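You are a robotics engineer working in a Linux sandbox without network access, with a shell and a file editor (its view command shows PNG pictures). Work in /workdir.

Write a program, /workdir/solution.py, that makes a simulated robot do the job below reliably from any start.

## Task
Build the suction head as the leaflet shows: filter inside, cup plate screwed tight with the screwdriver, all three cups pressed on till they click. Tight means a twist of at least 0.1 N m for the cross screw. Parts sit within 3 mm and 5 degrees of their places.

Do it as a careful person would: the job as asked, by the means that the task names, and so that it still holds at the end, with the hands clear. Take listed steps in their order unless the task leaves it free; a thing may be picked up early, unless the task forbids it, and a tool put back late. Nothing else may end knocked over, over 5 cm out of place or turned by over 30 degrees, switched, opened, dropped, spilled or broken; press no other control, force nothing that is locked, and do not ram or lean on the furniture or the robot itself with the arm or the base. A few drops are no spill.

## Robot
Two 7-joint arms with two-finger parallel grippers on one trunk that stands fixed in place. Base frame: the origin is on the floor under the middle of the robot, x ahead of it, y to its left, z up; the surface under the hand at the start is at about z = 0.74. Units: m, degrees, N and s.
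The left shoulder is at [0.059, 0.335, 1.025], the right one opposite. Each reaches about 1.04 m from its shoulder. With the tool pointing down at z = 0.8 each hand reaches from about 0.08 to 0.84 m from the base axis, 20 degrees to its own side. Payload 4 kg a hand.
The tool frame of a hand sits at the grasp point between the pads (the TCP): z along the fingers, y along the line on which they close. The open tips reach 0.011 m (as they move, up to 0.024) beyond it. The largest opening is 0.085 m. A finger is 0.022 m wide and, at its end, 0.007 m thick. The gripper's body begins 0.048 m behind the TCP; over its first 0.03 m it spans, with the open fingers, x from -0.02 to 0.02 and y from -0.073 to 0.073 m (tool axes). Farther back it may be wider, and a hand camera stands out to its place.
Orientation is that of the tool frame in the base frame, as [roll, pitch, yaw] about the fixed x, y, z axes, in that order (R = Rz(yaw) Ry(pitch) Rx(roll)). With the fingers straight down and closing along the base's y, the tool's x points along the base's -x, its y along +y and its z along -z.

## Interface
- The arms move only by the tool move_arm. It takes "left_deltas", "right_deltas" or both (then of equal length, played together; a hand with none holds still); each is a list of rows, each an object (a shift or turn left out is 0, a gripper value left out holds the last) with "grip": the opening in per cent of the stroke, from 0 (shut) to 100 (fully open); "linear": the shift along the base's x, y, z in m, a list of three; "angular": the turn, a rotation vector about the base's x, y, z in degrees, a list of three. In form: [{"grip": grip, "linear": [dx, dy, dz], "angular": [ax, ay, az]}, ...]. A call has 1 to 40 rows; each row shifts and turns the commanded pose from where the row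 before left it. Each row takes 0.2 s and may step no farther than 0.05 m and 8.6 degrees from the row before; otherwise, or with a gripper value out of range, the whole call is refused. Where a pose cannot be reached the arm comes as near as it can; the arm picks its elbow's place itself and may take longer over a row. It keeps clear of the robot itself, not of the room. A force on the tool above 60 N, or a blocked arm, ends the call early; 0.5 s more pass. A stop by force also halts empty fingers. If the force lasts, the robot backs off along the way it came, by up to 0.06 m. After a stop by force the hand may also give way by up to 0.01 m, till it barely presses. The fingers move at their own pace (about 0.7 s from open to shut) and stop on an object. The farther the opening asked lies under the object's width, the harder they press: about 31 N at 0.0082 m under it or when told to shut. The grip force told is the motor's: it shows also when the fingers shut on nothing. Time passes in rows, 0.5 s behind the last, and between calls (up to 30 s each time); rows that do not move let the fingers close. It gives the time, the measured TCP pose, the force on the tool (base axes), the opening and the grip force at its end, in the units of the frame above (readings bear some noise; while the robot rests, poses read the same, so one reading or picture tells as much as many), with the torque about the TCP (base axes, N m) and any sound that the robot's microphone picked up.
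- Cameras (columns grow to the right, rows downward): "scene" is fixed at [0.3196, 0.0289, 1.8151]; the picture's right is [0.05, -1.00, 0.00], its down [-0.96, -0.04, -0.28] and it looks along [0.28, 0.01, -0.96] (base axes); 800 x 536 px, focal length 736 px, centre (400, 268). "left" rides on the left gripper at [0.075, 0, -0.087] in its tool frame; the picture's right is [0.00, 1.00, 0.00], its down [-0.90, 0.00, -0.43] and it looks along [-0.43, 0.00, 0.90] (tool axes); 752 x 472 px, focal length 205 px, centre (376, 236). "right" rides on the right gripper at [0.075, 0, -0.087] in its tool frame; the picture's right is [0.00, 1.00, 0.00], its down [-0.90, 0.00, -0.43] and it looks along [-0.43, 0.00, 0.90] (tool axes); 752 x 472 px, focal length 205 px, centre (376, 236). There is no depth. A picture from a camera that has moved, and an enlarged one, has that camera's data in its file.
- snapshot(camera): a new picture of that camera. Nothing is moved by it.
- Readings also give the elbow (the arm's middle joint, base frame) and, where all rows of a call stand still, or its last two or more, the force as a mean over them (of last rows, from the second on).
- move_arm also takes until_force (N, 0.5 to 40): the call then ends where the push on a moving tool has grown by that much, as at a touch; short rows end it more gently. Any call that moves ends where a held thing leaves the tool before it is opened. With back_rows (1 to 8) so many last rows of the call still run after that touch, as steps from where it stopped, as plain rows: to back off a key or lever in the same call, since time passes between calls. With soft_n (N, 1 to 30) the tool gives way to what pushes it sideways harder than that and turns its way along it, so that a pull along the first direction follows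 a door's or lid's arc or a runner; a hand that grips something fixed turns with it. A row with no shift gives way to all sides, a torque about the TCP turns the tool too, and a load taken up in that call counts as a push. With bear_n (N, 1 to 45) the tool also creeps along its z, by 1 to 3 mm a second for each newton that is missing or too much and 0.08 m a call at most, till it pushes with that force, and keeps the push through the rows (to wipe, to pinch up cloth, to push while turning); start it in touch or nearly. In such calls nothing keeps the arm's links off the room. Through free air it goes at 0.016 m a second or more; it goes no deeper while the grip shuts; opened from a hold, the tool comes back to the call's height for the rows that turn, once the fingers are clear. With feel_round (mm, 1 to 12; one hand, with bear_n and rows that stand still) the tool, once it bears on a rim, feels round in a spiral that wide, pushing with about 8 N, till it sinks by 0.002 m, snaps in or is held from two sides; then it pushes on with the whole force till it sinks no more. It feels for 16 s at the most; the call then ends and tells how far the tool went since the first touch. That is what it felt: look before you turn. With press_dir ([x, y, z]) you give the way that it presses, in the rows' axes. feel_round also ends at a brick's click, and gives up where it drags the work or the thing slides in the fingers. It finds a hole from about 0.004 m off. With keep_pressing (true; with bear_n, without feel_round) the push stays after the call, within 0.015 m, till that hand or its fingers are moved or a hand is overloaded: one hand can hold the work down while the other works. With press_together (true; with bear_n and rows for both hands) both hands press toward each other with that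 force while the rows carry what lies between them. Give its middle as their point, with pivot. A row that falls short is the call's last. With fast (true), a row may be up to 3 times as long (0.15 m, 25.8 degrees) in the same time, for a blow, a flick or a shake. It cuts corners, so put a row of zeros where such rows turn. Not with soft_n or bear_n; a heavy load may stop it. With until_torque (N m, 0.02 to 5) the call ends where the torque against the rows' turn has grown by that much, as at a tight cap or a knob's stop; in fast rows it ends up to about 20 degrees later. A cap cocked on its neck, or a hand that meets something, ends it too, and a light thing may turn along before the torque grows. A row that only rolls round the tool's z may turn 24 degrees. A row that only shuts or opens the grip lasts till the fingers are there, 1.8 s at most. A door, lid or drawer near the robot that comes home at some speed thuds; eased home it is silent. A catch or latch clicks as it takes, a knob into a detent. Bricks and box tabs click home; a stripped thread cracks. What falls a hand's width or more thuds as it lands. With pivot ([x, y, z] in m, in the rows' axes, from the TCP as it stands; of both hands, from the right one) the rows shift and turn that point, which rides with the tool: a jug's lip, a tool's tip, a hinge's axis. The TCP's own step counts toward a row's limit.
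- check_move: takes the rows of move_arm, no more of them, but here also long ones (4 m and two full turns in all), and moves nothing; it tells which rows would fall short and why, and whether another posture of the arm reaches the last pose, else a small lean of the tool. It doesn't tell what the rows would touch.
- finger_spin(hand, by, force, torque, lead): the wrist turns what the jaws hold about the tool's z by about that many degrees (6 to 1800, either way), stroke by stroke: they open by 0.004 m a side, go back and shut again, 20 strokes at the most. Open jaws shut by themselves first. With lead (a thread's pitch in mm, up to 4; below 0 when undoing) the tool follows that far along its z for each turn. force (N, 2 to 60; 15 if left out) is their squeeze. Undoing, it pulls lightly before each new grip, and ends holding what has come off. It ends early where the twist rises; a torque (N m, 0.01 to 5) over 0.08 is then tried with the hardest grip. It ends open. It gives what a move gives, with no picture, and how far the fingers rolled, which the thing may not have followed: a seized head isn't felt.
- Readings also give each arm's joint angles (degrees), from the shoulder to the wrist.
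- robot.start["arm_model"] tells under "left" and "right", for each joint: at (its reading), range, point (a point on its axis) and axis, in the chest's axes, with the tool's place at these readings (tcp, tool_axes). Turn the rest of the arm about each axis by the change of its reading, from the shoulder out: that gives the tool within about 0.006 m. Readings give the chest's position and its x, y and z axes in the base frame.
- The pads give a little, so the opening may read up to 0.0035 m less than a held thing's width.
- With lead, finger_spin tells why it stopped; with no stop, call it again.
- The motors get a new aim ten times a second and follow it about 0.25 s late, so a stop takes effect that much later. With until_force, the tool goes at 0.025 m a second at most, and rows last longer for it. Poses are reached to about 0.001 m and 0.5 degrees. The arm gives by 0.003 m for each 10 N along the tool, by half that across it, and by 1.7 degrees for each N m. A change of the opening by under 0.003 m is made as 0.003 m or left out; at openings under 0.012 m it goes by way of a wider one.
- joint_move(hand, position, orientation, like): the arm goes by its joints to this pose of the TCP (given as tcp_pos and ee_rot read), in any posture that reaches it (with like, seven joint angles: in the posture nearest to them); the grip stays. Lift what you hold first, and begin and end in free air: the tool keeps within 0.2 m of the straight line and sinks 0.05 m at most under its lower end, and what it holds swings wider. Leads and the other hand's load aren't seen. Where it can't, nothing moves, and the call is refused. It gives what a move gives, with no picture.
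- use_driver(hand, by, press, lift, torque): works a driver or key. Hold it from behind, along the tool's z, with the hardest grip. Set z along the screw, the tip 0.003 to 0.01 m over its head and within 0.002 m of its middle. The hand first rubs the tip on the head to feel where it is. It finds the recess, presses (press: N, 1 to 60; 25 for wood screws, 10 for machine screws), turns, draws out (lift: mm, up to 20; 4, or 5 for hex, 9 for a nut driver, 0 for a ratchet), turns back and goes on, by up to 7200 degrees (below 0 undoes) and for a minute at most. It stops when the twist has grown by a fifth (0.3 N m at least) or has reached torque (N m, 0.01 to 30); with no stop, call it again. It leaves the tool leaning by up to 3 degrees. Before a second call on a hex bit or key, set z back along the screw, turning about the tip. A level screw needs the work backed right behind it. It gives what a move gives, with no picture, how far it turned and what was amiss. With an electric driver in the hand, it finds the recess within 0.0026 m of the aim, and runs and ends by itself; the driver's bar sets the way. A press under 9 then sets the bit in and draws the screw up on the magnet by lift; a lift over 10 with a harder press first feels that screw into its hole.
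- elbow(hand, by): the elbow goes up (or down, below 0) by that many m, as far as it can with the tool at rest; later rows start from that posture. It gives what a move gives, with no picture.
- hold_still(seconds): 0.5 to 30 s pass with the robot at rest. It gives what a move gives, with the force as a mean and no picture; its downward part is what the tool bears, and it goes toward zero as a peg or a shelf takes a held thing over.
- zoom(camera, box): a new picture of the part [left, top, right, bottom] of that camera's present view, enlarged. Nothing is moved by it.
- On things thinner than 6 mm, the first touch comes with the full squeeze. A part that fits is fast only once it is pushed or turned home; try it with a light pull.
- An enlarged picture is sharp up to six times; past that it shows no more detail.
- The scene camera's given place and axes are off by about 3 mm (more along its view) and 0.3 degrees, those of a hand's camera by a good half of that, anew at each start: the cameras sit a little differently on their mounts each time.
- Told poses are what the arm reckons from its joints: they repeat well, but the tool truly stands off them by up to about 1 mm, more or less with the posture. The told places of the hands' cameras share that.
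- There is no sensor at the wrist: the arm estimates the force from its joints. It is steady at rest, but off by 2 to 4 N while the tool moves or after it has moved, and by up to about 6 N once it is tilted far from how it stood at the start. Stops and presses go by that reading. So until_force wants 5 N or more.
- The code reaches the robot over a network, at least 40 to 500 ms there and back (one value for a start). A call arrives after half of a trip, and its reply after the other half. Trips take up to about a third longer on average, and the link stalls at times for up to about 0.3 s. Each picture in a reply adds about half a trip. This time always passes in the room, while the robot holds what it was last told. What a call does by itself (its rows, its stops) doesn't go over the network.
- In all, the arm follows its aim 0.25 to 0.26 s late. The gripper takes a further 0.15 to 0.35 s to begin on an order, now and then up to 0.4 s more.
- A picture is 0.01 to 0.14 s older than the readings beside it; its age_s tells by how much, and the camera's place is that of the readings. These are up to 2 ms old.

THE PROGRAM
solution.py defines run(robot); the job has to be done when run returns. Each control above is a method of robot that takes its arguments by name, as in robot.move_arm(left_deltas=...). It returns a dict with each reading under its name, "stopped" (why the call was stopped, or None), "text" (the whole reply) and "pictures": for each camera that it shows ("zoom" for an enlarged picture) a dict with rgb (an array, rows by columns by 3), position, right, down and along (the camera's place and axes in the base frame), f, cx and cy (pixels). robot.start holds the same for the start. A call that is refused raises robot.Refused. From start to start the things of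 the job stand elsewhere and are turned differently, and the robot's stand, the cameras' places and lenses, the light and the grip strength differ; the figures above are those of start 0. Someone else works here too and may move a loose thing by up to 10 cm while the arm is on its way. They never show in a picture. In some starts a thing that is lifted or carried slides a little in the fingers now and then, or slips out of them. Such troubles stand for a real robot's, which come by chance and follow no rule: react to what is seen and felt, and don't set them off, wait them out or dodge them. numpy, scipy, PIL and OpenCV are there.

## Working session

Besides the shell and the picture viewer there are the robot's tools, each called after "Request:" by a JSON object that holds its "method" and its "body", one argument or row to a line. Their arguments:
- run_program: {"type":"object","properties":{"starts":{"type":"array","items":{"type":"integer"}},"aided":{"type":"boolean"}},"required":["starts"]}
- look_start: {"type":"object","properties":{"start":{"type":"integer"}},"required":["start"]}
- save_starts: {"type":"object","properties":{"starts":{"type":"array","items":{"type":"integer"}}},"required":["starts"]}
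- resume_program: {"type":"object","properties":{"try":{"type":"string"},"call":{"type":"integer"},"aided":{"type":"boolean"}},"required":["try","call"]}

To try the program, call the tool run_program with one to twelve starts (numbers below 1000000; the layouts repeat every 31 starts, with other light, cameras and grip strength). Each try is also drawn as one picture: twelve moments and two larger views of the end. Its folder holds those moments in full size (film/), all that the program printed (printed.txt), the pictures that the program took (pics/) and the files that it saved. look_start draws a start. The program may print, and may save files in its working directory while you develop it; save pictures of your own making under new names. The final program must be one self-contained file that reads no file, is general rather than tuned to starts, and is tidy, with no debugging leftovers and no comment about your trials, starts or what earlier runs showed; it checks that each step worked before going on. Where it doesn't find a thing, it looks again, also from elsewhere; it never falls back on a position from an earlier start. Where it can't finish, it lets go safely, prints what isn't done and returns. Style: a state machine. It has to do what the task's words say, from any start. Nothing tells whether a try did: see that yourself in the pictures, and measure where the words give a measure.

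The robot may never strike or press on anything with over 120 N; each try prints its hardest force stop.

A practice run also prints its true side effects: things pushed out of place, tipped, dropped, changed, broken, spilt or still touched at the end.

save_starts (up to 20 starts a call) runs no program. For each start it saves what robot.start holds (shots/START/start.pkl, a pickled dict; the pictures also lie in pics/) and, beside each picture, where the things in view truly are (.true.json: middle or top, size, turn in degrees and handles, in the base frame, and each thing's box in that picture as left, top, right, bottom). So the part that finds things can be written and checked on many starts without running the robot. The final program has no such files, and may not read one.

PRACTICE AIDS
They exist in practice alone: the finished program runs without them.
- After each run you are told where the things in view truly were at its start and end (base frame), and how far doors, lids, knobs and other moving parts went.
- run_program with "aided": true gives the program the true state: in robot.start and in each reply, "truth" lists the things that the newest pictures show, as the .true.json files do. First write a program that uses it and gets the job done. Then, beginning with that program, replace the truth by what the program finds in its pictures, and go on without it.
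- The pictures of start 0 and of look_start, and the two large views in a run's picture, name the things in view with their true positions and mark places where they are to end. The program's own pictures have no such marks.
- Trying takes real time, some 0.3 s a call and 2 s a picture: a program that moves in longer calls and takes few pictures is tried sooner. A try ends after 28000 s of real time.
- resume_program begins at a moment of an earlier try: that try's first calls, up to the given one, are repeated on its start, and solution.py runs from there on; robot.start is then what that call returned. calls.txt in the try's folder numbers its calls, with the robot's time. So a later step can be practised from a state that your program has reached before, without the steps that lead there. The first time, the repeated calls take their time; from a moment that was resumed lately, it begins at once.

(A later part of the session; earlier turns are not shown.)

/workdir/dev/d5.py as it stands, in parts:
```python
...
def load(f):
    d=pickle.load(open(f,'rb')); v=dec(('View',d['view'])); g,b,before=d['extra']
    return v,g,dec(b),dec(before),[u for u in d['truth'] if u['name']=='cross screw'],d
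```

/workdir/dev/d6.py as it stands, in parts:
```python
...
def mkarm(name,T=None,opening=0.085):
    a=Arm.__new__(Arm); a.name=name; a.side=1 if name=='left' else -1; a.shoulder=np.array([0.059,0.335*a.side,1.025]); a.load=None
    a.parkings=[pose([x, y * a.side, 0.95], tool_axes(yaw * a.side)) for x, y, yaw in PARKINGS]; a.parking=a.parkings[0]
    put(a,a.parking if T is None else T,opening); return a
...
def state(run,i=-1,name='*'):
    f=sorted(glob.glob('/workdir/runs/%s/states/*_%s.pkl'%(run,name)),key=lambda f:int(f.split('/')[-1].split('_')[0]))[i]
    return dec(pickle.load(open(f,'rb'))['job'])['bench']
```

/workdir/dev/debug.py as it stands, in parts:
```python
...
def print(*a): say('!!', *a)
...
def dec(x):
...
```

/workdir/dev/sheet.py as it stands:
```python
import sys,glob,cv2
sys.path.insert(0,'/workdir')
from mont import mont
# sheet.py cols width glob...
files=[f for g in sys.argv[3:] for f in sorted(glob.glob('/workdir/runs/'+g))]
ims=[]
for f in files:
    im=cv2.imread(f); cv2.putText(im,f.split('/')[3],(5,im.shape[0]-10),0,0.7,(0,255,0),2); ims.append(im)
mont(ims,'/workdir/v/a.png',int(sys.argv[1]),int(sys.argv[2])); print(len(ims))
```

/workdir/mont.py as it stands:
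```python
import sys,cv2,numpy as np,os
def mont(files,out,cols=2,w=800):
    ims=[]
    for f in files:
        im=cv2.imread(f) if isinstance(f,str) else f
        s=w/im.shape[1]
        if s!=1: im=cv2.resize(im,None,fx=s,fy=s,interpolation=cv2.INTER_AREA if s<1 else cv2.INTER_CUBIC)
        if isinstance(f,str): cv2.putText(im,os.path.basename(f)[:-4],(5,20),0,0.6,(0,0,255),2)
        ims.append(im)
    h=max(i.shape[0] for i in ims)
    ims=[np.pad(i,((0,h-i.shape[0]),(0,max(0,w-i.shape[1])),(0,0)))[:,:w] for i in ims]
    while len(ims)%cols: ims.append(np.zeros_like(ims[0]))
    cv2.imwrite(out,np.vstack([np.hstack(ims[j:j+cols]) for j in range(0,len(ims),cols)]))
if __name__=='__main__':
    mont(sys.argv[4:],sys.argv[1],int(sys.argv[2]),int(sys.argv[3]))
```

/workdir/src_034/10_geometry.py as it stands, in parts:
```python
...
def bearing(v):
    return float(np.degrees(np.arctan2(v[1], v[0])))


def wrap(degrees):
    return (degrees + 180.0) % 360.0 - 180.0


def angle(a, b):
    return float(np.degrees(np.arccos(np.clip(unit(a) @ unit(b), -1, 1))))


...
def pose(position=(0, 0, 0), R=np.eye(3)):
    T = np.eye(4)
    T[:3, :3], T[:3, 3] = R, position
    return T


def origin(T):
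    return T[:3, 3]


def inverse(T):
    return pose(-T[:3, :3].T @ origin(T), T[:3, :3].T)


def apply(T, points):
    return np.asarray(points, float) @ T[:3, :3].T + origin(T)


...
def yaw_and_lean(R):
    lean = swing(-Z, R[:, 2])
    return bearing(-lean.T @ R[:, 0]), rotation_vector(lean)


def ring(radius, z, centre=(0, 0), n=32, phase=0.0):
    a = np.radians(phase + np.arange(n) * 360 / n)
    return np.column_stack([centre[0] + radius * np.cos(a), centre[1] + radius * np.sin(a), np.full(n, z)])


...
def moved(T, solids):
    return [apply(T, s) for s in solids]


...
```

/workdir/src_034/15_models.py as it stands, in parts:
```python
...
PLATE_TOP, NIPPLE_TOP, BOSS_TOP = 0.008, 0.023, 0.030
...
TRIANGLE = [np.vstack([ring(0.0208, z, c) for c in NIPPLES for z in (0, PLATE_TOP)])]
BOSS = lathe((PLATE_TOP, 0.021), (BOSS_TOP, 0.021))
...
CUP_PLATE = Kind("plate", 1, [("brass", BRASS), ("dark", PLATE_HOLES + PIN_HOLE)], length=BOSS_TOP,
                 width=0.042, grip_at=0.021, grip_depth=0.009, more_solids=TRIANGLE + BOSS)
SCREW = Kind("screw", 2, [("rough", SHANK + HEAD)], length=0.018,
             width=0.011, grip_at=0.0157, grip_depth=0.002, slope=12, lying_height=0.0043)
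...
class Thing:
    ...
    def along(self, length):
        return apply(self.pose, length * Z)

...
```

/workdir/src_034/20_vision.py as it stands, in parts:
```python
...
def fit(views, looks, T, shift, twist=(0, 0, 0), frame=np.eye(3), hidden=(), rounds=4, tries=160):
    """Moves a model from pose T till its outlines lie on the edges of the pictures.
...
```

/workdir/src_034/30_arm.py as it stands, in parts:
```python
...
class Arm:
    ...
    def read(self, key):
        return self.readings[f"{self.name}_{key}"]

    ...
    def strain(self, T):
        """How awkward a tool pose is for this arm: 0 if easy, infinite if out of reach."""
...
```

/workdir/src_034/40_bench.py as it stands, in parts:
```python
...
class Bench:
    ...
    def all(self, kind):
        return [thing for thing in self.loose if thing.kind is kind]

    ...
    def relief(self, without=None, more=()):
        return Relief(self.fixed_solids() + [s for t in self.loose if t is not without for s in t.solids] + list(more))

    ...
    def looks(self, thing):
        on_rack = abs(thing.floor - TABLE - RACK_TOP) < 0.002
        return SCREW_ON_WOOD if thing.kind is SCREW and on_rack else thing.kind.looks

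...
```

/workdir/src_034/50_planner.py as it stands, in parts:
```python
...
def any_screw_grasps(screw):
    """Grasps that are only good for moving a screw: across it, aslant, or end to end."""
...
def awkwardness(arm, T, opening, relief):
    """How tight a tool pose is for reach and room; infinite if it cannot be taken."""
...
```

View /workdir/v/a.png

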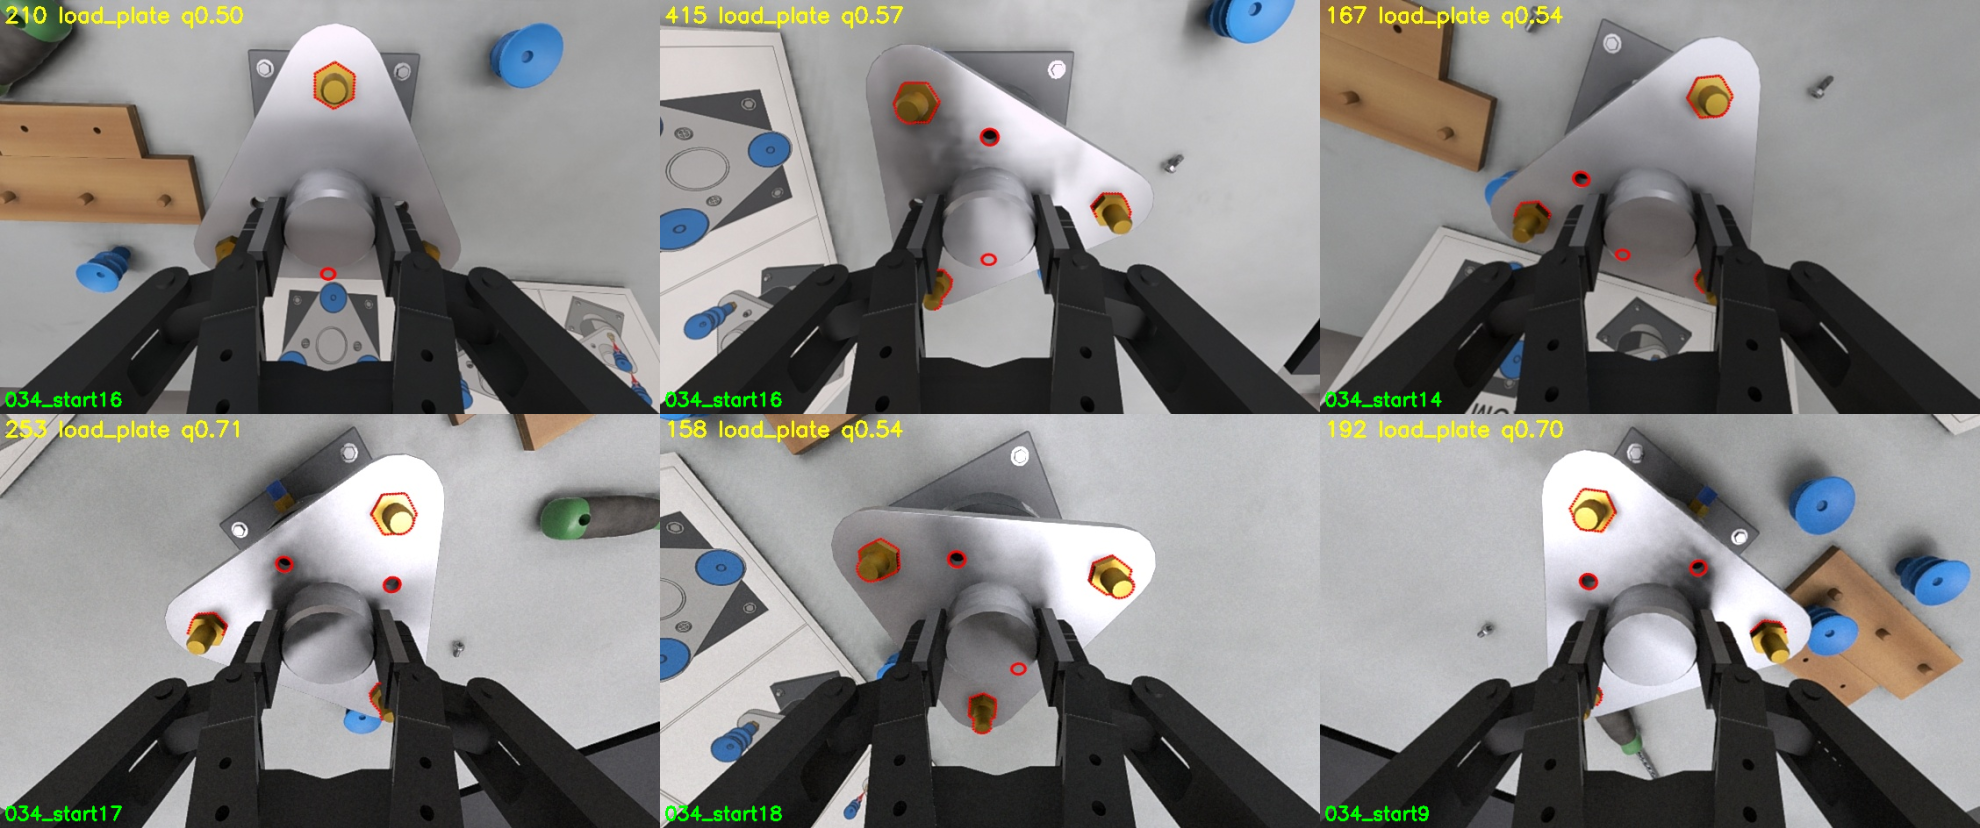

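```bash
cd /workdir && cat dev/lib.py dev/d5.py dev/d6.py dev/ed.py; grep -h "^\[[0-9]* [0-9]*s\] housing" runs/034*/log.txt
```

```text
import glob,pickle,sys,time,json,os
sys.path.insert(0,'/workdir')
from mont import mont
for _f in sorted(glob.glob('/workdir/src/*.py')): exec(compile(open(_f).read(),_f,'exec'))
np.set_printoptions(precision=4,suppress=True,linewidth=200)
def logs():
    for f in sorted(glob.glob('/workdir/runs/0[12]*/log.pkl'),key=lambda f:int(f.split('start')[1].split('/')[0])):
        yield int(f.split('start')[1].split('/')[0]),pickle.load(open(f,'rb'))
def whites(log):
    w={}
    for l in log:
        if l['tag']=='fingers': w[l['cam']]=np.median(l['pic']['rgb'][:250,250:500].reshape(-1,3),0)
        if l['tag']=='tile' and 'scene' not in w: w['scene']=np.median(l['pic']['rgb'].reshape(-1,3),0)
    return w
def draw(view,items,ctr=None,half=None,k=1):
    im=np.clip(view.rgb*150,0,255).astype(np.uint8)[...,::-1].copy()
    off=np.zeros(2)
    if ctr is not None:
        c=view.project(ctr); h=int(half*view.scale(ctr)); off=np.round(c)-h
        im=cv2.warpAffine(im,np.array([[1,0,-off[0]],[0,1,-off[1]]],float),(2*h,2*h)); k=k/(2*h)
    if k!=1: im=cv2.resize(im,None,fx=k,fy=k,interpolation=cv2.INTER_CUBIC)
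    for solids in items:
        p,n=view.outline(solids,count=90)
        for u in (view.project(p)-off+0.5)*k-0.5: cv2.circle(im,(int(u[0]*8),int(u[1]*8)),5,(0,0,255),-1,cv2.LINE_AA,3)
    return im
exec(open('/workdir/dev/lib.py').read())
src=open('/workdir/dev/debug.py').read()
exec(src[src.index('def enc(x)'):src.index('def dump(')])
def load(f):
    d=pickle.load(open(f,'rb')); v=dec(('View',d['view'])); g,b,before=d['extra']
    return v,g,dec(b),dec(before),[u for u in d['truth'] if u['name']=='cross screw'],d
exec(open('/workdir/dev/d5.py').read())
def mkarm(name,T=None,opening=0.085):
    a=Arm.__new__(Arm); a.name=name; a.side=1 if name=='left' else -1; a.shoulder=np.array([0.059,0.335*a.side,1.025]); a.load=None
    a.parkings=[pose([x, y * a.side, 0.95], tool_axes(yaw * a.side)) for x, y, yaw in PARKINGS]; a.parking=a.parkings[0]
    put(a,a.parking if T is None else T,opening); return a
def put(a,T,opening): a.readings={a.name+'_tcp_pos':origin(T),a.name+'_ee_rot':Rotation.from_matrix(T[:3,:3]).as_euler('xyz',degrees=True),a.name+'_opening':opening}
def state(run,i=-1,name='*'):
    f=sorted(glob.glob('/workdir/runs/%s/states/*_%s.pkl'%(run,name)),key=lambda f:int(f.split('/')[-1].split('_')[0]))[i]
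    return dec(pickle.load(open(f,'rb'))['job'])['bench']
def sub(f,a,b):
    import glob
    f=glob.glob('/workdir/src/%s*'%f)[0] if f[0].isdigit() else f
    s=open(f).read(); assert s.count(a)==1,(f,s.count(a),a); open(f,'w').write(s.replace(a,b))
[44 55s] housing [0.6504 0.0407 0.815 ] -0.2874027757273488 [-0.0075 -0.0009  0.    ]
[44 56s] housing [0.6001 0.0906 0.815 ] -0.6695470826089349 [-0.0008  0.0033  0.    ]
[44 56s] housing [0.5996 0.091  0.815 ] -0.4495840120188612 [0.0002 0.0037 0.    ]
[44 50s] housing [0.65  0.14  0.815] -0.310019175467786 [0.004  0.0027 0.    ]
[44 78s] housing [0.5995 0.1403 0.815 ] -0.43402975365694346 [0.0047 0.0029 0.    ]
[44 71s] housing [0.6503 0.0396 0.815 ] -0.43600491423887916 [-0.0033 -0.001   0.    ]
[44 61s] housing [0.5997 0.0902 0.815 ] -0.6310545440668496 [-0.0004  0.0017  0.    ]
[44 52s] housing [0.6003 0.0902 0.815 ] 0.006007222185826554 [0.0016 0.     0.    ]
[44 64s] housing [0.5999 0.0905 0.815 ] -0.35311756936974187 [0.0045 0.0014 0.    ]
[44 56s] housing [0.5994 0.1901 0.815 ] -0.568360423664346 [0.0022 0.0003 0.    ]
[44 51s] housing [0.6494 0.0894 0.815 ] -0.28904035669289996 [0.0044 0.0036 0.    ]
[44 48s] housing [0.5992 0.0403 0.815 ] -0.6467217981374983 [ 0.0002 -0.0005  0.    ]
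```

```bash
cd /workdir && cat > dev/d8.py <<'E'
exec(open('/workdir/dev/d6.py').read())
V={'old':(CUP_PLATE.looks,[]),
   'hid':(CUP_PLATE.looks,BOSS),
   'tri':(CUP_PLATE.looks+[('grey',TRIANGLE)],[]),
   'tri+top':(CUP_PLATE.looks+[('grey',TRIANGLE),('grey',[ring(0.0205,BOSS_TOP)])],[]),
   'b+tri+top':(CUP_PLATE.looks[:1]+[('grey',TRIANGLE),('grey',[ring(0.0205,BOSS_TOP)])],[]),}
res={k:[] for k in V}
for f in sorted(glob.glob('/workdir/runs/03[0-4]*/dbg/*load_plate.pkl')):
    d=pickle.load(open(f,'rb')); v=dec(('View',d['view'])); A,hold,op=d['extra']
    tr=[u for u in d['truth'] if u['name']=='cup plate']
    if not tr: continue
    u=tr[0]; load=Thing(CUP_PLATE,hold); kind=CUP_PLATE; line=f.split('/')[3]+' t%d '%u['tilt']
    for name,(L,hid) in V.items():
        pivot=pose(load.along(kind.grip_at)); looks=[(n,moved(inverse(pivot)@hold,s)) for n,s in L]
        shift=np.array((0.002,0.0007,0.0015))
        T,q=max((fit([v],looks,A@pivot,k*shift,k*np.array((1,3,2.5)),A[:3,:3],hidden=moved(A@hold,hid),rounds=5) for k in (0.5,1,1.5)),key=lambda r:r[1])
        P=T@inverse(pivot)@hold; e=(apply(P,[-0.0145,0,0.015])-u['centre'])*1000; t=angle(P[:3,2],Z)
        res[name].append([*e,t-u['tilt'],wrap(bearing(P[:3,0])-90-u['yaw']),q]); line+='| q%.2f %4.1f %4.1f %4.1f t%.1f '%(q,*e,t)
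    print(line,flush=True)
for k,r in res.items(): print(k,np.mean(r,0),np.std(r,0),np.abs(r).max(0))
E
python3 dev/d8.py
```

```text
030_start13 t0 | q0.55  0.1 -0.4  1.8 t0.2 | q0.64  0.1 -0.3  1.7 t0.2 | q0.54  0.0 -0.3  1.8 t0.4 | q0.42 -0.1 -0.2  1.7 t0.6 | q0.44 -0.1 -0.2  1.7 t0.9 
030_start6 t0 | q0.78  0.2 -0.2  0.7 t0.3 | q0.78  0.2 -0.2  0.7 t0.3 | q0.71  0.3 -0.4  0.8 t0.4 | q0.58  0.5 -0.3  0.5 t0.6 | q0.54  0.6 -0.4  0.5 t0.6 
030_start8 t0 | q0.59  0.1  0.1  1.0 t1.8 | q0.69  0.1  0.1  1.1 t1.8 | q0.57  0.3  0.4  1.0 t1.0 | q0.48  0.3  0.8 -0.2 t3.6 | q0.48  0.2  0.9 -0.2 t3.6 
030_start9 t0 | q0.69  0.2 -0.6  1.1 t0.4 | q0.76  0.1 -0.3 -0.3 t3.3 | q0.65 -0.0 -0.4  0.5 t0.3 | q0.57 -0.3 -0.6 -1.1 t3.7 | q0.60 -0.5 -0.5 -1.3 t4.0 
031_start12 t0 | q0.69  0.7  0.4  0.1 t0.2 | q0.76  0.7  0.6 -0.6 t1.9 | q0.66  0.6  0.5 -0.0 t0.4 | q0.57  1.0  0.2  0.3 t1.2 | q0.59  0.4  0.4  0.5 t1.6 
031_start15 t1 | q0.70  1.5 -0.6  1.3 t1.5 | q0.70  1.5 -0.6  1.3 t1.5 | q0.64  1.5 -0.5  1.4 t1.5 | q0.53  1.6 -0.6  1.0 t1.2 | q0.50  0.4 -1.2  1.1 t2.1 
031_start16 t0 | q0.66  0.2 -0.3  2.1 t0.8 | q0.75 -0.0 -0.1  0.4 t2.9 | q0.64  0.1 -0.3  1.6 t0.5 | q0.54  0.3 -0.6  1.8 t1.4 | q0.56 -0.1 -0.4  2.2 t1.4 
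031_start9 t0 | q0.70 -0.7 -0.7  0.7 t0.9 | q0.70 -0.7 -0.7  0.7 t0.9 | q0.66 -0.8 -0.6  0.5 t0.5 | q0.56 -0.8 -0.6  0.0 t1.3 | q0.54 -0.7 -0.5  0.0 t1.4 
034_start10 t0 | q0.56  0.9  0.8  0.8 t0.0 | q0.69  0.8  0.8  0.9 t0.3 | q0.53  0.8  1.0  0.8 t0.5 | q0.42  0.8  1.2  0.2 t1.0 | q0.45  1.0  0.9  2.8 t1.3 
034_start11 t0 | q0.64  1.2  0.8  0.5 t0.3 | q0.73  0.9  0.6 -0.7 t2.3 | q0.58  1.1  0.6  0.3 t0.2 | q0.50  1.0  0.4 -0.8 t1.2 | q0.51  0.8  0.3 -0.9 t0.8 
034_start12 t1 | q0.57  0.1  0.7  0.3 t0.6 | q0.67  0.0  0.7  0.0 t0.4 | q0.54 -0.1  0.7  0.3 t0.5 | q0.42  0.0  0.6 -0.3 t0.4 | q0.43 -0.7  1.3  0.2 t2.0 
034_start13 t0 | q0.53  0.9 -0.1  0.6 t0.6 | q0.65  0.9 -0.1  0.6 t0.4 | q0.52  0.9  0.3  0.5 t0.5 | q0.40  0.9 -0.2  0.8 t0.4 | q0.44  1.3 -0.4  2.5 t1.7 
034_start14 t0 | q0.54 -0.2 -0.3  1.1 t0.4 | q0.65 -0.2 -0.2  1.0 t0.5 | q0.51 -0.3 -0.2  1.2 t0.7 | q0.40 -0.4 -0.2  0.7 t1.3 | q0.45 -0.2 -0.2  3.5 t0.8 
034_start15 t0 | q0.65  1.3 -0.5  1.7 t0.3 | q0.73  1.0 -0.2  0.3 t2.7 | q0.63  1.2 -0.4  1.6 t0.4 | q0.55  0.8 -0.5 -0.1 t3.3 | q0.58  0.8 -0.6 -0.2 t3.3 
034_start16 t0 | q0.50  0.0 -0.3  8.0 t4.9 | q0.84  0.5 -0.3  3.8 t1.2 | q0.46  0.7 -0.5  2.5 t0.7 | q0.39  0.4 -0.6  6.5 t3.4 | q0.51  0.9 -0.5  3.4 t1.3 
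034_start16 t0 | q0.57  0.2  0.4  1.4 t0.5 | q0.73  0.2  0.4  1.4 t0.6 | q0.53  0.1  0.3  1.6 t0.1 | q0.45  0.3  0.1  0.8 t1.2 | q0.46  0.4 -0.0  0.8 t1.2 
034_start17 t1 | q0.71  1.2  0.6 -0.2 t0.1 | q0.71  1.2  0.6 -0.2 t0.1 | q0.63  1.2  0.5 -0.3 t0.4 | q0.54  1.3  0.5 -0.8 t0.5 | q0.51  1.4  0.3 -0.7 t0.4 
034_start18 t0 | q0.54  0.4 -0.1  1.1 t0.4 | q0.68  0.4 -0.1  1.1 t0.2 | q0.54  0.3 -0.1  1.3 t0.2 | q0.42  0.2 -0.1  1.3 t0.3 | q0.44  0.1  0.1  1.2 t0.6 
034_start19 t1 | q0.71 -0.2  0.0  0.5 t0.9 | q0.71 -0.2  0.0  0.5 t0.9 | q0.65 -0.2  0.1  0.6 t0.8 | q0.54  0.0  0.1  0.4 t1.4 | q0.50  0.2  0.2  0.5 t1.4 
034_start20 t0 | q0.57 -0.7  0.0  0.6 t1.0 | q0.73 -0.7  0.0  0.6 t0.8 | q0.54 -0.7 -0.1  0.8 t0.6 | q0.46 -0.5 -0.3  0.0 t0.8 | q0.47 -0.5 -0.4  0.1 t1.0 
034_start9 t0 | q0.70 -0.9 -0.2  0.2 t0.5 | q0.70 -0.9 -0.2  0.2 t0.5 | q0.66 -1.2 -0.1 -0.2 t0.4 | q0.56 -1.1 -0.2 -0.6 t1.0 | q0.55 -1.0 -0.0 -0.5 t1.0 
old [ 0.3056 -0.0103  1.2174  0.5996  0.0393  0.6257] [0.6623 0.4653 1.6219 1.0998 0.4136 0.0771] [1.4503 0.8453 8.0217 4.9338 0.673  0.78  ]
hid [ 0.2814  0.0211  0.696   0.9246 -0.0295  0.7135] [0.6299 0.4269 0.9427 1.1075 0.4027 0.0465] [1.4503 0.8056 3.8354 3.2509 0.7085 0.8409]
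tri [ 0.2887  0.0084  0.8807  0.3332 -0.0666  0.5889] [0.6914 0.4557 0.6931 0.362  0.4144 0.0666] [1.5367 0.9762 2.4919 0.9883 0.8202 0.7126]
tri+top [ 0.2975 -0.0542  0.5867  1.2248 -0.0408  0.4907] [0.6714 0.5012 1.5281 1.2222 0.491  0.0658] [1.6431 1.1557 6.4972 3.7037 1.0944 0.5791]
b+tri+top [ 0.2182 -0.0453  0.8234  1.3524  0.016   0.5029] [0.6501 0.5786 1.3718 1.0437 0.4875 0.0519] [1.3892 1.2785 3.526  3.9518 1.0136 0.6017]
```

```bash
cd /workdir && S(){ grep -v check_move runs/$1/log.txt | awk -F'[][ ]' -v a=$2 -v b=$3 '$2>=a && $2<=b' | cut -c1-200; }; S 034_start14 775 850; echo; S 034_start15 780 935; echo; S 034_start11 190 275
```

```text
[778 1768s]     ['heard: snap']
[779 1770s]    press 1 2.8 [2.7, 3.8, -2.1] [0.5402 0.141  0.8268]
[786 1780s]   fit in straighten q0.73 moved [-0.   0.2  0.4] [-1.1 -0.4  0. ] to [0.54   0.1401 0.8284]
[786 1780s] STATE press_cup
[789 1786s]   fit in confirm q0.82 moved [-0.1 -0.4  0. ] [0. 0. 0.] to [0.5413 0.1404 0.828 ]
[794 1798s]   see(hand) cup q0.70 at [0.6903 0.0531 0.758 ] tilt 0 | off [-0.7  0.1  0. ] tilt 0 yaw 111.0
[794 1798s]  grasp cup left [0.6903 0.0531 0.7791] yaw 120 lean 0@-180 open 0.055 cost -2.7
[803 1816s]   closed 0.0547 off [-0.1  0.3 -0.1] q [18.1, 69.2, -19.5, 39.5, 19.1, 73.5, 29.3]
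[803 1816s] !! press_cup: the fingers did not close on the cup
[807 1819s] STATE press_cup
[810 1828s]   fit in confirm q0.82 moved [-0.1 -0.4  0. ] [0. 0. 0.] to [0.5413 0.1404 0.828 ]
[812 1828s]   see(scene) cup q0.76 at [0.7283 0.1349 0.7568] tilt 79 | off [ 0.3  0.9 -0.2] tilt 81 yaw 93.0
[825 1858s]   !! lean cup q0.68 at [0.7278 0.1342 0.7575] tilt 80 | off [-0.2  0.2  0.5] tilt 81 yaw 93.0 cpu 11
[830 1877s]   see(hand) cup q0.63 at [0.7278 0.1344 0.7568] tilt 81 | off [-0.2  0.4 -0.2] tilt 81 yaw 93.0
[830 1877s]  grasp cup left [0.7136 0.1353 0.7669] yaw 176 lean 10@176 open 0.055 cost -2.6
[835 1889s]   closed 0.0269 off [-0.2  0.2  1.1] q [10.4, 61.1, -16.8, 61.5, 22.5, 50.8, -27.1]
[842 1906s]   load cup q0.54 at [0.6286 0.1882 0.8772] tilt 1 | off [-0.4  0.2  0.2] tilt 1 yaw -145.0 moved [ 0.5 -0.2  1.3] [-0.1 -1.1  0.1] open 0.0269
[842 1906s]   fit in bring q0.52 moved [-0.8  0.   0. ] [0. 0. 0.] to [0.6281 0.1903 0.828 ]
[842 1906s]  set_in [0.6283 0.1988 0.8628] yaw -91 lean 70@89 q [-34.3, 69.6, -40.0, 72.3, -33.7, 67.8, -58.9]
[848 1918s]    poke True [-0.  -0.3  6.2] [0.8, -1.4, -0.1]

[781 1842s]     ['heard: snap']
[782 1844s]    press 2 2.8 [0.7, -0.6, -1.1] [ 0.6789 -0.0103  0.8268]
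[789 1854s]   fit in straighten q0.63 moved [-0.  -0.2 -0.4] [ 0.1  0.5 -0. ] to [ 0.6789 -0.011   0.8276]
[789 1854s] STATE press_cup
[793 1866s]   fit in confirm q0.82 moved [0.8 1.1 0. ] [0. 0. 0.] to [0.5931 0.0412 0.828 ]
[793 1866s]   fit in confirm q0.81 moved [-0.5  0.2  0. ] [0. 0. 0.] to [ 0.6784 -0.0106  0.828 ]
[799 1876s]   see(hand) cup q0.63 at [ 0.7672 -0.2677  0.7568] tilt 78 | off [0.2 0.3 0.8] tilt 78 yaw -88.0
[799 1876s]  grasp cup right [ 0.7771 -0.2686  0.7672] yaw 175 lean 20@175 open 0.055 cost 11.4
[812 1901s]   closed 0.0259 off [ 0.4 -0.5  0.8] q [7.4, 58.8, 2.2, 66.9, 3.2, 34.7, -14.0]
[822 1932s]  put down [0.4209 0.0822 0.8184] yaw -15 lean 24@-15
[826 1937s]   see(scene) cup q0.75 at [0.4322 0.0814 0.7568] tilt 79 | off [2.2 0.4 0.8] tilt 78 yaw 82.0
[830 1947s]   see(hand) cup q0.60 at [0.4305 0.0801 0.7568] tilt 78 | off [ 0.5 -0.9  0.8] tilt 78 yaw 82.0
[830 1947s]  grasp cup left [0.4196 0.0832 0.7676] yaw 164 lean 10@-16 open 0.055 cost -2.6
[843 1972s]   closed 0.0259 off [-0.3 -0.4 -0. ] q [13.9, 49.4, -30.0, 97.3, 25.2, 50.1, -38.9]
[850 1991s]   load cup q0.50 at [0.6797 0.0899 0.8783] tilt 6 | off [ 0.7 -0.1  1.3] tilt 2 yaw -142.0 moved [0.  0.5 1.2] [-0.2  6.4  0.1] open 0.0397
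[850 1991s]   fit in bring q0.50 moved [ 0.9 -0.   0. ] [0. 0. 0.] to [0.6806 0.0896 0.828 ]
[850 1991s]  set_in [0.6802 0.0983 0.8584] yaw -91 lean 94@89 q [-26.9, 87.0, -53.5, 59.2, -33.7, 67.1, -59.6]
[856 2003s]    poke True [-0.3 -0.2 12. ] [1.5, 0.4, -0.7]
[858 2006s] !! press_cup: the cup does not go in
[869 2037s]  put down [0.4199 0.04   0.8174] yaw -180 lean 20@1
[870 2037s] STATE press_cup
[873 2042s]   fit in confirm q0.82 moved [0.8 1.1 0. ] [0. 0. 0.] to [0.593  0.0412 0.828 ]
[873 2042s]   fit in confirm q0.81 moved [-0.5  0.3  0. ] [0. 0. 0.] to [ 0.6784 -0.0105  0.828 ]
[875 2042s]   see(scene) cup q0.74 at [0.4327 0.0395 0.7568] tilt 67 | off [1.7 0.5 0.8] tilt 67 yaw 107.0
[888 2068s]   !! lean cup q0.61 at [0.4311 0.0388 0.7571] tilt 66 | off [ 0.1 -0.2  1.1] tilt 67 yaw 107.0 cpu 11
[893 2087s]   see(hand) cup q0.67 at [0.4318 0.0379 0.7568] tilt 66 | off [ 0.8 -1.1  0.8] tilt 67 yaw 107.0
[893 2087s]  grasp cup left [0.4213 0.0375 0.77  ] yaw -177 lean 10@3 open 0.055 cost -2.6
[906 2113s]   closed 0.0265 off [ 0.2 -1.   0.4] q [21.4, 49.0, -22.8, 93.0, 14.6, 49.1, -51.3]
[913 2132s]   load cup q0.53 at [0.6797 0.0889 0.8782] tilt 4 | off [ 0.7 -0.1  1.2] tilt 2 yaw -145.0 moved [-0.2  0.6  1.6] [-0.3  4.6 -1. ] open 0.0397
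[913 2132s]   fit in bring q0.43 moved [0.9 0.  0. ] [0. 0. 0.] to [0.6806 0.0896 0.828 ]
[913 2132s]  set_in [0.6801 0.0992 0.8602] yaw -91 lean 81@89 q [-23.9, 76.8, -43.6, 62.4, -37.0, 64.7, -62.2]
[919 2144s]    poke True [-0.2  0.6  8.2] [1.0, 1.0, 0.9]
[924 2152s]     ['heard: snap']
[925 2154s]    press 1 4.7 [2.0, 1.6, 0.2] [0.6806 0.0896 0.8287]
[932 2164s]   fit in straighten q0.61 moved [0.  0.6 0.4] [ 0.9 -0.5 -0. ] to [0.6806 0.0903 0.8284]
[932 2164s] STATE press_cup
[935 2174s]   fit in confirm q0.82 moved [0.7 1.1 0. ] [0. 0. 0.] to [0.593  0.0412 0.828 ]
[935 2174s]   fit in confirm q0.81 moved [-0.5  0.3  0. ] [0. 0. 0.] to [ 0.6784 -0.0105  0.828 ]
[935 2174s]   fit in confirm q0.80 moved [0.3 0.  0. ] [0. 0. 0.] to [0.6799 0.0896 0.828 ]
[935 2174s] !! The suction head is built.
[935 2174s] cpu 57

[192 285s] STATE stand_screw
[198 295s]   fit in confirm q0.35 moved [ 4.2 -2.9  0. ] [0. 0. 0.] to [0.6047 0.1227 0.815 ]
[198 295s]   fit in confirm q0.72 moved [-0.1  0.2  0. ] [0. 0. 0.] to [0.5995 0.0559 0.815 ]
[206 311s]   see(hand) screw q0.57 at [0.7624 0.0989 0.7443] tilt 78 | off [-0.6  0.9  0.3] tilt 78 yaw -57.0
[206 311s]  grasp screw left [0.7588 0.1002 0.7659] yaw 160 lean 20@160 open 0.026 cost 3.0
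[221 336s]   closed 0.026 off [ 1.5 -0.2  3.9] q [16.1, 60.9, -4.2, 62.0, 5.1, 37.3, -1.1]
[221 336s] !! stand_screw: the fingers did not close on the screw
[225 339s] STATE stand_screw
[229 345s]   fit in confirm q0.34 moved [ 3.6 -3.6  0. ] [0. 0. 0.] to [0.6041 0.122  0.815 ]
[229 345s]   fit in confirm q0.71 moved [ 0.1 -0.1  0. ] [0. 0. 0.] to [0.5997 0.0555 0.815 ]
[234 350s]   see(scene) screw q0.21 at [0.5515 0.1754 0.749 ] tilt 0 | off [-48.5 120.4 -75. ] tilt 0 yaw -88.0
[235 350s]   see(scene) screw q0.16 at [0.5846 0.1757 0.749 ] tilt 0 | off [-15.4 120.7 -75. ] tilt 0 yaw -88.0
[237 350s]   see(scene) screw q0.53 at [0.7634 0.0912 0.7443] tilt 78 | off [ 0.4 -0.8  0.3] tilt 78 yaw -55.0
[250 374s]   !! lean screw q0.53 at [0.7621 0.0922 0.7443] tilt 78 | off [-0.9  0.2  0.3] tilt 78 yaw -55.0 cpu 10
[255 392s]   see(hand) screw q0.54 at [0.7628 0.0923 0.7443] tilt 78 | off [-0.2  0.3  0.3] tilt 78 yaw -55.0
[255 392s]  grasp screw left [0.7591 0.0934 0.7659] yaw 163 lean 20@163 open 0.026 cost 6.9
[269 415s]   closed 0.0189 off [-0.   0.1 -0.6] q [6.9, 64.9, -29.1, 60.9, 39.9, 42.5, -25.6]
[270 416s]    stop: stopped in row 5 (left hand): the held thing left the tool; the commanded pose is now the measured one
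[270 416s] !! stand_screw: the screw slipped out of the left hand
```

```bash
cd /workdir && M(){ awk -v a=$2 -v b=$3 '$1>=a && $1<=b' runs/$1/moves.txt | cut -c1-230; }; M 034_start14 790 806; echo; M 034_start11 203 224; echo;  M 034_start11 255 272; grep -v check_move runs/034_start11/log.txt | awk -F'[][ ]' '$2>=275 && $2<=420' | cut -c1-200 | grep -v "see(scene)"
```

```text
792 move_arm left 32 {} [] [0.6909, 0.0545, 0.8289] [-180.0, 0.1, -59.8] F [0.5, 0.5, -0.1] w 0.054 0.1 [18.3, 66.5, -20.1, 36.2, 18.7, 79.3, 29.6] 
795 move_arm left 3 {} [] [0.6898, 0.0532, 0.8233] [180.0, 0.1, -60.3] F [1.2, 1.1, -0.6] w 0.054 0.1 [18.3, 66.6, -20.1, 36.9, 18.8, 78.6, 29.8] 
797 move_arm left 3 {} [] [0.6903, 0.0527, 0.8246] [179.9, -0.4, -59.8] F [0.6, 0.0, -1.0] w 0.054 0.1 [18.0, 66.3, -20.2, 37.4, 18.5, 78.0, 29.5] 
799 move_arm left 3 {} [] [0.6902, 0.0537, 0.8243] [-180.0, 0.1, -59.8] F [0.6, 0.3, 0.5] w 0.054 0.1 [18.3, 66.6, -20.0, 36.8, 18.7, 78.6, 29.4] 
800 move_arm left 14 {'until_force': 10} [] [0.6901, 0.0534, 0.7788] [-180.0, 0.1, -59.8] F [0.5, 0.8, -0.1] w 0.054 0.1 [18.2, 69.2, -19.4, 39.5, 19.0, 73.5, 28.9] 
802 move_arm left 1 {} [{'grip': 0.0}] [0.6902, 0.0534, 0.779] [-180.0, 0.1, -60.2] F [-0.4, -0.2, -0.1] w 0.0 23.6 [18.1, 69.2, -19.5, 39.5, 19.1, 73.5, 29.3] 
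803 move_arm left 1 {} [{'grip': 64.70588235294117}] [0.6902, 0.0534, 0.779] [-180.0, 0.1, -60.2] F [-0.5, -0.2, -0.2] w 0.0547 0.1 [18.1, 69.2, -19.5, 39.5, 19.1, 73.5, 29.3] 
804 move_arm left 6 {} [] [0.6903, 0.0535, 0.8303] [-179.9, 0.0, -60.2] F [-0.3, 1.2, 0.4] w 0.0547 0.2 [18.4, 66.2, -19.7, 36.6, 18.3, 79.1, 30.0] 

204 move_arm left 34 {} [] [0.7602, 0.0994, 0.8146] [179.9, -20.0, -28.6] F [-0.6, 0.7, 0.5] w 0.0264 0.1 [12.2, 58.0, -9.6, 59.9, 5.5, 42.9, 9.3] 
207 move_arm left 5 {} [] [0.7592, 0.1003, 0.8111] [-180.0, -19.7, -19.9] F [-1.0, -0.4, 0.3] w 0.0264 0.0 [15.8, 57.7, -4.7, 60.6, 4.9, 42.2, -0.8] 
209 move_arm left 3 {} [] [0.7585, 0.1003, 0.811] [-179.7, -20.2, -20.0] F [-0.6, 0.0, 0.4] w 0.0264 0.1 [15.9, 57.3, -4.5, 61.7, 5.0, 41.0, -1.0] 
211 move_arm left 3 {} [] [0.7587, 0.0989, 0.8108] [179.8, -20.0, -19.9] F [-2.3, -0.3, 0.7] w 0.0264 0.1 [15.6, 57.5, -5.0, 61.2, 4.8, 41.4, -0.7] 
212 move_arm left 14 {'until_force': 10} [] [0.7591, 0.1003, 0.7661] [179.8, -20.0, -19.8] F [-0.1, 1.2, 1.3] w 0.0264 0.1 [15.6, 61.0, -4.6, 62.4, 4.9, 36.7, -0.7] 
213 move_arm left 7 {'until_force': 5} [] [0.7591, 0.1002, 0.7646] [179.9, -20.1, -19.9] F [-1.5, 1.4, 3.8] w 0.0264 0.1 [15.7, 61.2, -4.5, 62.5, 5.0, 36.5, -0.8] 
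215 move_arm left 3 {} [] [0.7591, 0.1002, 0.7646] [179.9, -20.1, -19.9] F [-0.7, 1.1, 3.1] w 0.0264 0.0 [15.7, 61.2, -4.6, 62.4, 4.9, 36.5, -0.8] 
217 move_arm left 3 {} [] [0.7577, 0.1003, 0.7647] [179.8, -20.0, -19.9] F [-0.4, 1.7, 1.6] w 0.0264 0.1 [15.7, 61.0, -4.6, 62.8, 4.9, 36.4, -0.8] 
219 move_arm left 3 {} [] [0.7591, 0.1001, 0.7659] [-179.7, -19.8, -20.0] F [-0.7, 1.6, 0.5] w 0.0264 0.1 [16.1, 61.2, -4.2, 62.1, 5.1, 37.1, -1.0] 
220 move_arm left 1 {} [{'grip': 0.0}] [0.7606, 0.1, 0.7698] [-179.7, -20.0, -20.0] F [-2.4, -0.3, 5.3] w 0.004 38.5 [16.0, 60.9, -4.2, 61.8, 5.1, 37.4, -1.0] 
221 move_arm left 1 {} [{'grip': 30.588235294117645}] [0.7603, 0.1, 0.7698] [-179.7, -20.0, -20.0] F [-1.7, -1.0, 0.7] w 0.026 0.0 [16.1, 60.9, -4.2, 62.0, 5.1, 37.3, -1.1] 
222 move_arm left 6 {} [] [0.7595, 0.1002, 0.8164] [-179.9, -19.8, -20.0] F [1.0, 0.0, 0.7] w 0.026 0.1 [15.8, 57.3, -4.6, 60.4, 4.8, 42.7, -0.7] 

256 move_arm left 3 {} [] [0.7593, 0.0939, 0.8105] [179.9, -19.9, -16.4] F [-1.0, 1.9, -0.8] w 0.026 0.0 [6.4, 61.5, -30.6, 59.6, 38.0, 47.0, -23.6] 
258 move_arm left 3 {} [] [0.7593, 0.094, 0.8106] [179.9, -19.9, -16.9] F [-1.2, 1.9, -1.2] w 0.026 0.0 [6.2, 61.6, -30.9, 59.7, 38.0, 47.0, -23.0] 
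260 move_arm left 3 {} [] [0.7594, 0.0929, 0.8107] [179.9, -19.9, -16.9] F [-1.3, 2.4, -1.5] w 0.026 0.1 [6.4, 61.6, -30.8, 59.5, 38.0, 47.1, -23.1] 
261 move_arm left 14 {'until_force': 10} [] [0.7591, 0.0935, 0.7659] [179.9, -19.9, -16.9] F [-0.3, 0.8, 0.1] w 0.026 0.1 [6.9, 64.8, -28.7, 60.9, 39.0, 42.3, -24.4] 
262 move_arm left 7 {'until_force': 5} [] [0.7592, 0.0934, 0.7649] [-180.0, -20.0, -16.9] F [-2.1, 1.3, 4.1] w 0.026 0.1 [7.0, 64.8, -28.6, 60.9, 39.0, 42.2, -24.5] 
264 move_arm left 3 {} [] [0.7593, 0.0934, 0.7649] [-180.0, -20.0, -16.9] F [-1.3, 1.1, 3.1] w 0.026 0.1 [7.0, 64.8, -28.6, 60.9, 39.0, 42.2, -24.5] 
266 move_arm left 3 {} [] [0.7593, 0.0934, 0.765] [179.9, -19.9, -16.9] F [-0.3, 0.9, 2.7] w 0.026 0.1 [6.7, 65.0, -29.4, 60.8, 40.0, 42.5, -25.0] 
268 move_arm left 3 {} [] [0.7592, 0.0934, 0.765] [179.9, -19.9, -17.0] F [0.2, 0.6, 0.9] w 0.026 0.0 [6.7, 65.0, -29.4, 60.9, 40.0, 42.5, -25.0] 
269 move_arm left 1 {} [{'grip': 0.0}] [0.7591, 0.0935, 0.7653] [180.0, -19.9, -16.5] F [-0.7, 0.9, 1.3] w 0.0189 42.0 [6.9, 64.9, -29.1, 60.9, 39.9, 42.5, -25.6] 
270 move_arm left 5 {} [] [0.7594, 0.0936, 0.7859] [179.9, -20.0, -16.5] F [-1.7, 0.5, 0.3] w 0.0 33.6 [6.6, 63.3, -29.8, 60.4, 39.0, 44.5, -24.7] stopped in row 5 (left hand): the held thing left the tool; the comman
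271 move_arm left 6 {} [] [0.7597, 0.0938, 0.8361] [179.9, -20.0, -16.4] F [-2.1, 0.2, -0.4] w 0.0 34.0 [6.4, 59.8, -31.2, 58.4, 36.8, 49.8, -22.4] 
[277 425s] !! LANDED [([-0.0, -0.036, 0.009], 0), ([0.16, -0.001, -0.071], 78)]
[277 425s] STATE stand_screw
[281 431s]   fit in confirm q0.33 moved [ 3.6 -3.8  0. ] [0. 0. 0.] to [0.6041 0.1218 0.815 ]
[281 431s]   fit in confirm q0.70 moved [ 0.2 -0.3  0. ] [0. 0. 0.] to [0.5999 0.0553 0.815 ]
[302 460s]   !! lean screw q0.52 at [0.7602 0.0916 0.7436] tilt 63 | off [ 0.2  1.6 -0.4] tilt 78 yaw -11.0 cpu 10
[307 478s]   see(hand) screw q0.58 at [0.7594 0.0906 0.7443] tilt 78 | off [-0.6  0.6  0.3] tilt 78 yaw -11.0
[307 478s]  grasp screw left [0.7556 0.0905 0.7659] yaw -179 lean 20@-179 open 0.026 cost 5.6
[321 501s]   closed 0.0189 off [ 0.2  1.7 -0.5] q [7.0, 67.6, -38.3, 59.6, 57.5, 51.0, -54.1]
[325 513s]    stop: stopped in row 39 (left hand): the held thing left the tool; the commanded pose is now the measured one
[325 513s]  put down [0.4354 0.0334 0.8265] yaw 64 lean 1@124
[325 513s] !! stand_screw: the screw slipped out of the left hand
[332 521s] !! LANDED [([-0.0, -0.036, 0.009], 0), ([-0.139, -0.076, -0.071], 78)]
[332 521s] STATE stand_screw
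[336 527s]   fit in confirm q0.34 moved [ 3.7 -3.5  0. ] [0. 0. 0.] to [0.6041 0.1221 0.815 ]
[336 527s]   fit in confirm q0.71 moved [ 0.  -0.3  0. ] [0. 0. 0.] to [0.5997 0.0554 0.815 ]
[354 552s]   !! lean screw q0.53 at [0.4617 0.0158 0.7443] tilt 78 | off [0.7 0.8 0.3] tilt 78 yaw 20.0 cpu 9
[360 574s]   see(hand) screw q0.57 at [0.4616 0.0154 0.7443] tilt 78 | off [0.6 0.4 0.3] tilt 78 yaw 20.0
[360 574s]  grasp screw right [0.4575 0.0239 0.765 ] yaw -64 lean 0@-180 open 0.018 cost -2.8
[375 598s]   closed 0.0105 off [ 0.3 -0.4  0.6] q [20.9, 55.3, -37.2, 86.9, 39.4, 51.6, 44.6]
[384 618s]  put down [0.4382 0.1155 0.8148] yaw 150 lean 0@-75
[393 631s]   see(hand) screw q0.57 at [0.431  0.12   0.7443] tilt 78 | off [1.  0.  0.3] tilt 78 yaw -124.0
[393 631s]  grasp screw right [0.4371 0.1164 0.7658] yaw -31 lean 10@-31 open 0.018 cost -2.2
[407 654s]   closed 0.0105 off [-0.1 -0.2  1.1] q [22.1, 66.4, -50.9, 71.1, 40.6, 62.7, 78.0]
[416 672s]  put down [ 0.4057 -0.0036  0.8167] yaw -30 lean 10@-28
```

```bash
cd /workdir && cat > dev/d9.py <<'E'
exec(open('/workdir/dev/d6.py').read())
b=state('034_start11',1,'stand_screw'); arms=[mkarm('left'),mkarm('right')]
print(origin(b.leaflet),bearing(b.leaflet[:3,0]))
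for s in b.all(SCREW):
    print(s.middle,bearing(s.axis)); rel=b.relief(s); out=[]
    for g in any_screw_grasps(s):
        for a in arms:
            c=g.cost+awkwardness(a,g.pose,g.opening,rel)
            if np.isfinite(c): y,l=yaw_and_lean(g.pose[:3,:3]); out.append((round(c,1),a.name,round(y),round(np.linalg.norm(l)),g.opening,round(g.cost,1),round(a.strain(g.pose),1)))
    for o in sorted(out)[:25]: print(o)
    print([o for o in sorted(out) if o[4]<0.0225][:8])
E
python3 dev/d9.py;  python3 dev/sheet.py 3 660 '034_start11/dbg/*hand_screw*.jpg' 
```

```text
[0.8952 0.1033 0.74  ] -3.0000000000000004
[0.7639 0.0977 0.7443] 61.304549784788485
(4.7, 'left', 151, 20, 0.026, 3.0, 0.7)
(5.5, 'left', -144, 30, 0.022, 4.5, 0)
(5.8, 'left', 151, 20, 0.026, 4.0, 0.8)
(6.7, 'left', 151, 20, 0.023, 5.0, 0.7)
(6.8, 'right', -144, 30, 0.022, 4.5, 1.3)
(7.0, 'left', -144, 20, 0.022, 4.0, 0)
(7.6, 'left', 151, 20, 0.026, 4.0, 0.6)
(7.8, 'left', 151, 20, 0.023, 6.0, 0.8)
(9.0, 'left', -144, 20, 0.019, 6.0, 0)
(np.float64(9.0), 'right', -144, 20, 0.022, 4.0, np.float64(2.0))
(9.5, 'left', -144, 30, 0.019, 6.5, 0)
(9.6, 'left', 151, 20, 0.023, 6.0, 0.6)
(10.8, 'right', -144, 30, 0.019, 6.5, 1.3)
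(np.float64(11.0), 'right', -144, 20, 0.019, 6.0, np.float64(2.0))
[(5.5, 'left', -144, 30, 0.022, 4.5, 0), (6.8, 'right', -144, 30, 0.022, 4.5, 1.3), (7.0, 'left', -144, 20, 0.022, 4.0, 0), (9.0, 'left', -144, 20, 0.019, 6.0, 0), (np.float64(9.0), 'right', -144, 20, 0.022, 4.0, np.float64(2.0)), (9.5, 'left', -144, 30, 0.019, 6.5, 0), (10.8, 'right', -144, 30, 0.019, 6.5, 1.3), (np.float64(11.0), 'right', -144, 20, 0.019, 6.0, np.float64(2.0))]
8
```

View /workdir/runs/034_start11/film.png

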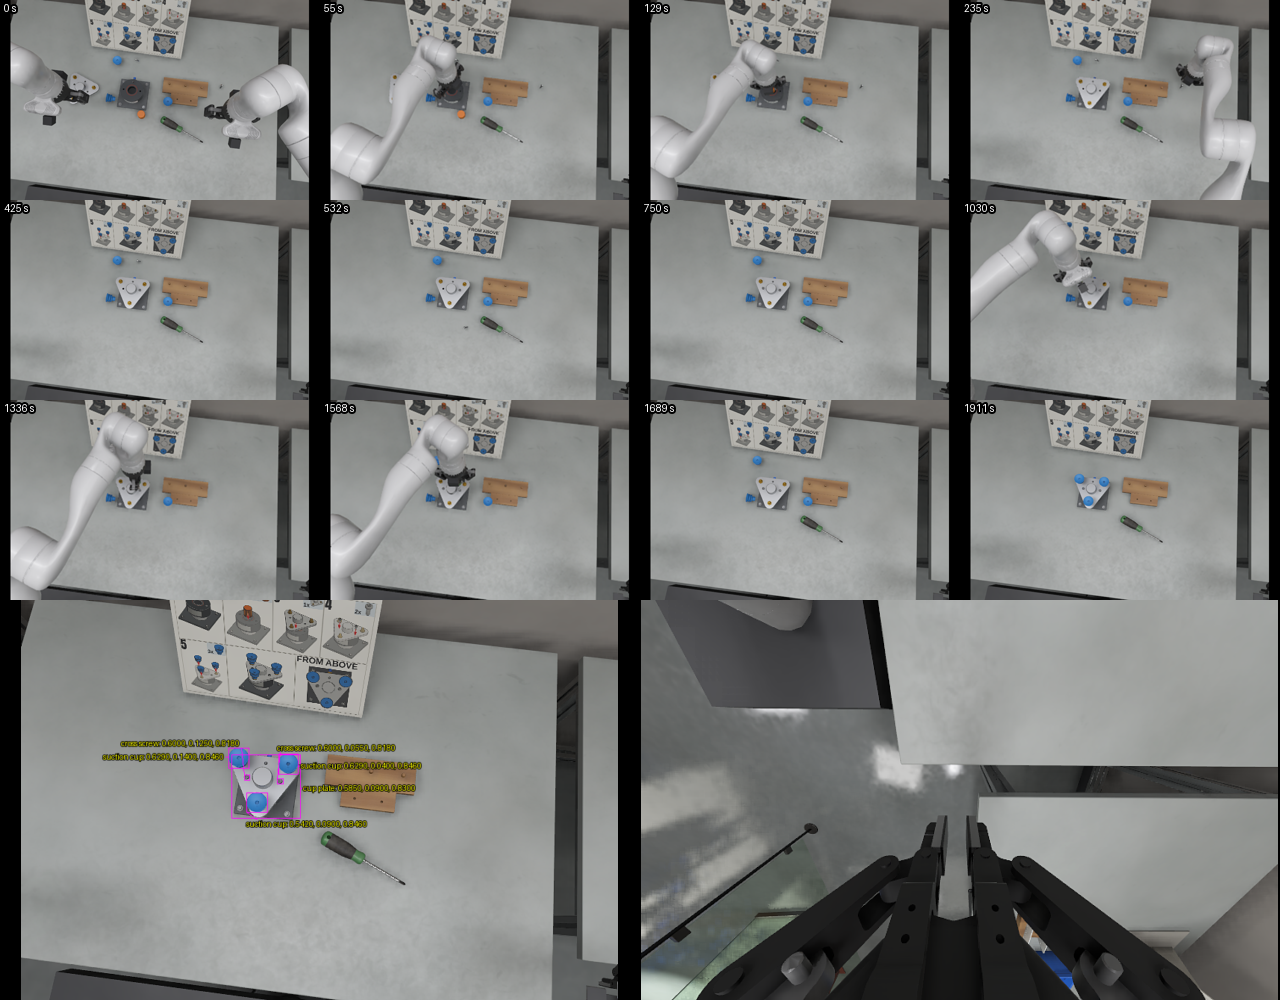

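```bash
cd /workdir && python3 - <<'E'
import glob,re,collections
R=collections.defaultdict(list)
for f in sorted(glob.glob('runs/0[23][0-9]*/log.txt')):
    L=[l for l in open(f).read().split('\n') if 'check_move' not in l]
    for i,l in enumerate(L):
        m=re.search(r' grasp (\w+) (\w+) .* lean (\d+).* open ([\d.]+) cost',l)
        if not m: continue
        res='?'
        for x in L[i+1:]:
            if 'INJECT' in x: res='inj'; break
            if 'slipped' in x: res='slip'; break
            if 'not close' in x or 'met some' in x: res='miss'; break
            if 'put down' in x:
                res='slip' if any('slipped' in y for y in L[L.index(x):L.index(x)+2]) else 'ok'; break
            if ' load ' in x or 'hand_over' in x: res='ok'; break
            if 'STATE' in x: break
        R[m[1],m[4]].append(res)
for k in sorted(R): print(k,collections.Counter(R[k]))
E
```

```text
('cup', '0.055') Counter({'ok': 87, 'inj': 8, 'miss': 3, '?': 2})
('filter', '0.040') Counter({'ok': 1})
('filter', '0.048') Counter({'ok': 48, 'inj': 14, 'slip': 1})
('plate', '0.058') Counter({'ok': 37, 'inj': 12, 'slip': 6})
('screw', '0.015') Counter({'ok': 1})
('screw', '0.018') Counter({'ok': 94, 'miss': 19, 'inj': 16, 'slip': 7})
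('screw', '0.022') Counter({'ok': 6, 'slip': 1, 'inj': 1})
('screw', '0.026') Counter({'ok': 16, 'miss': 9, 'slip': 3, 'inj': 1})
('screwdriver', '0.014') Counter({'ok': 2, 'slip': 1})
('screwdriver', '0.022') Counter({'ok': 36, 'slip': 7, 'inj': 3})
```

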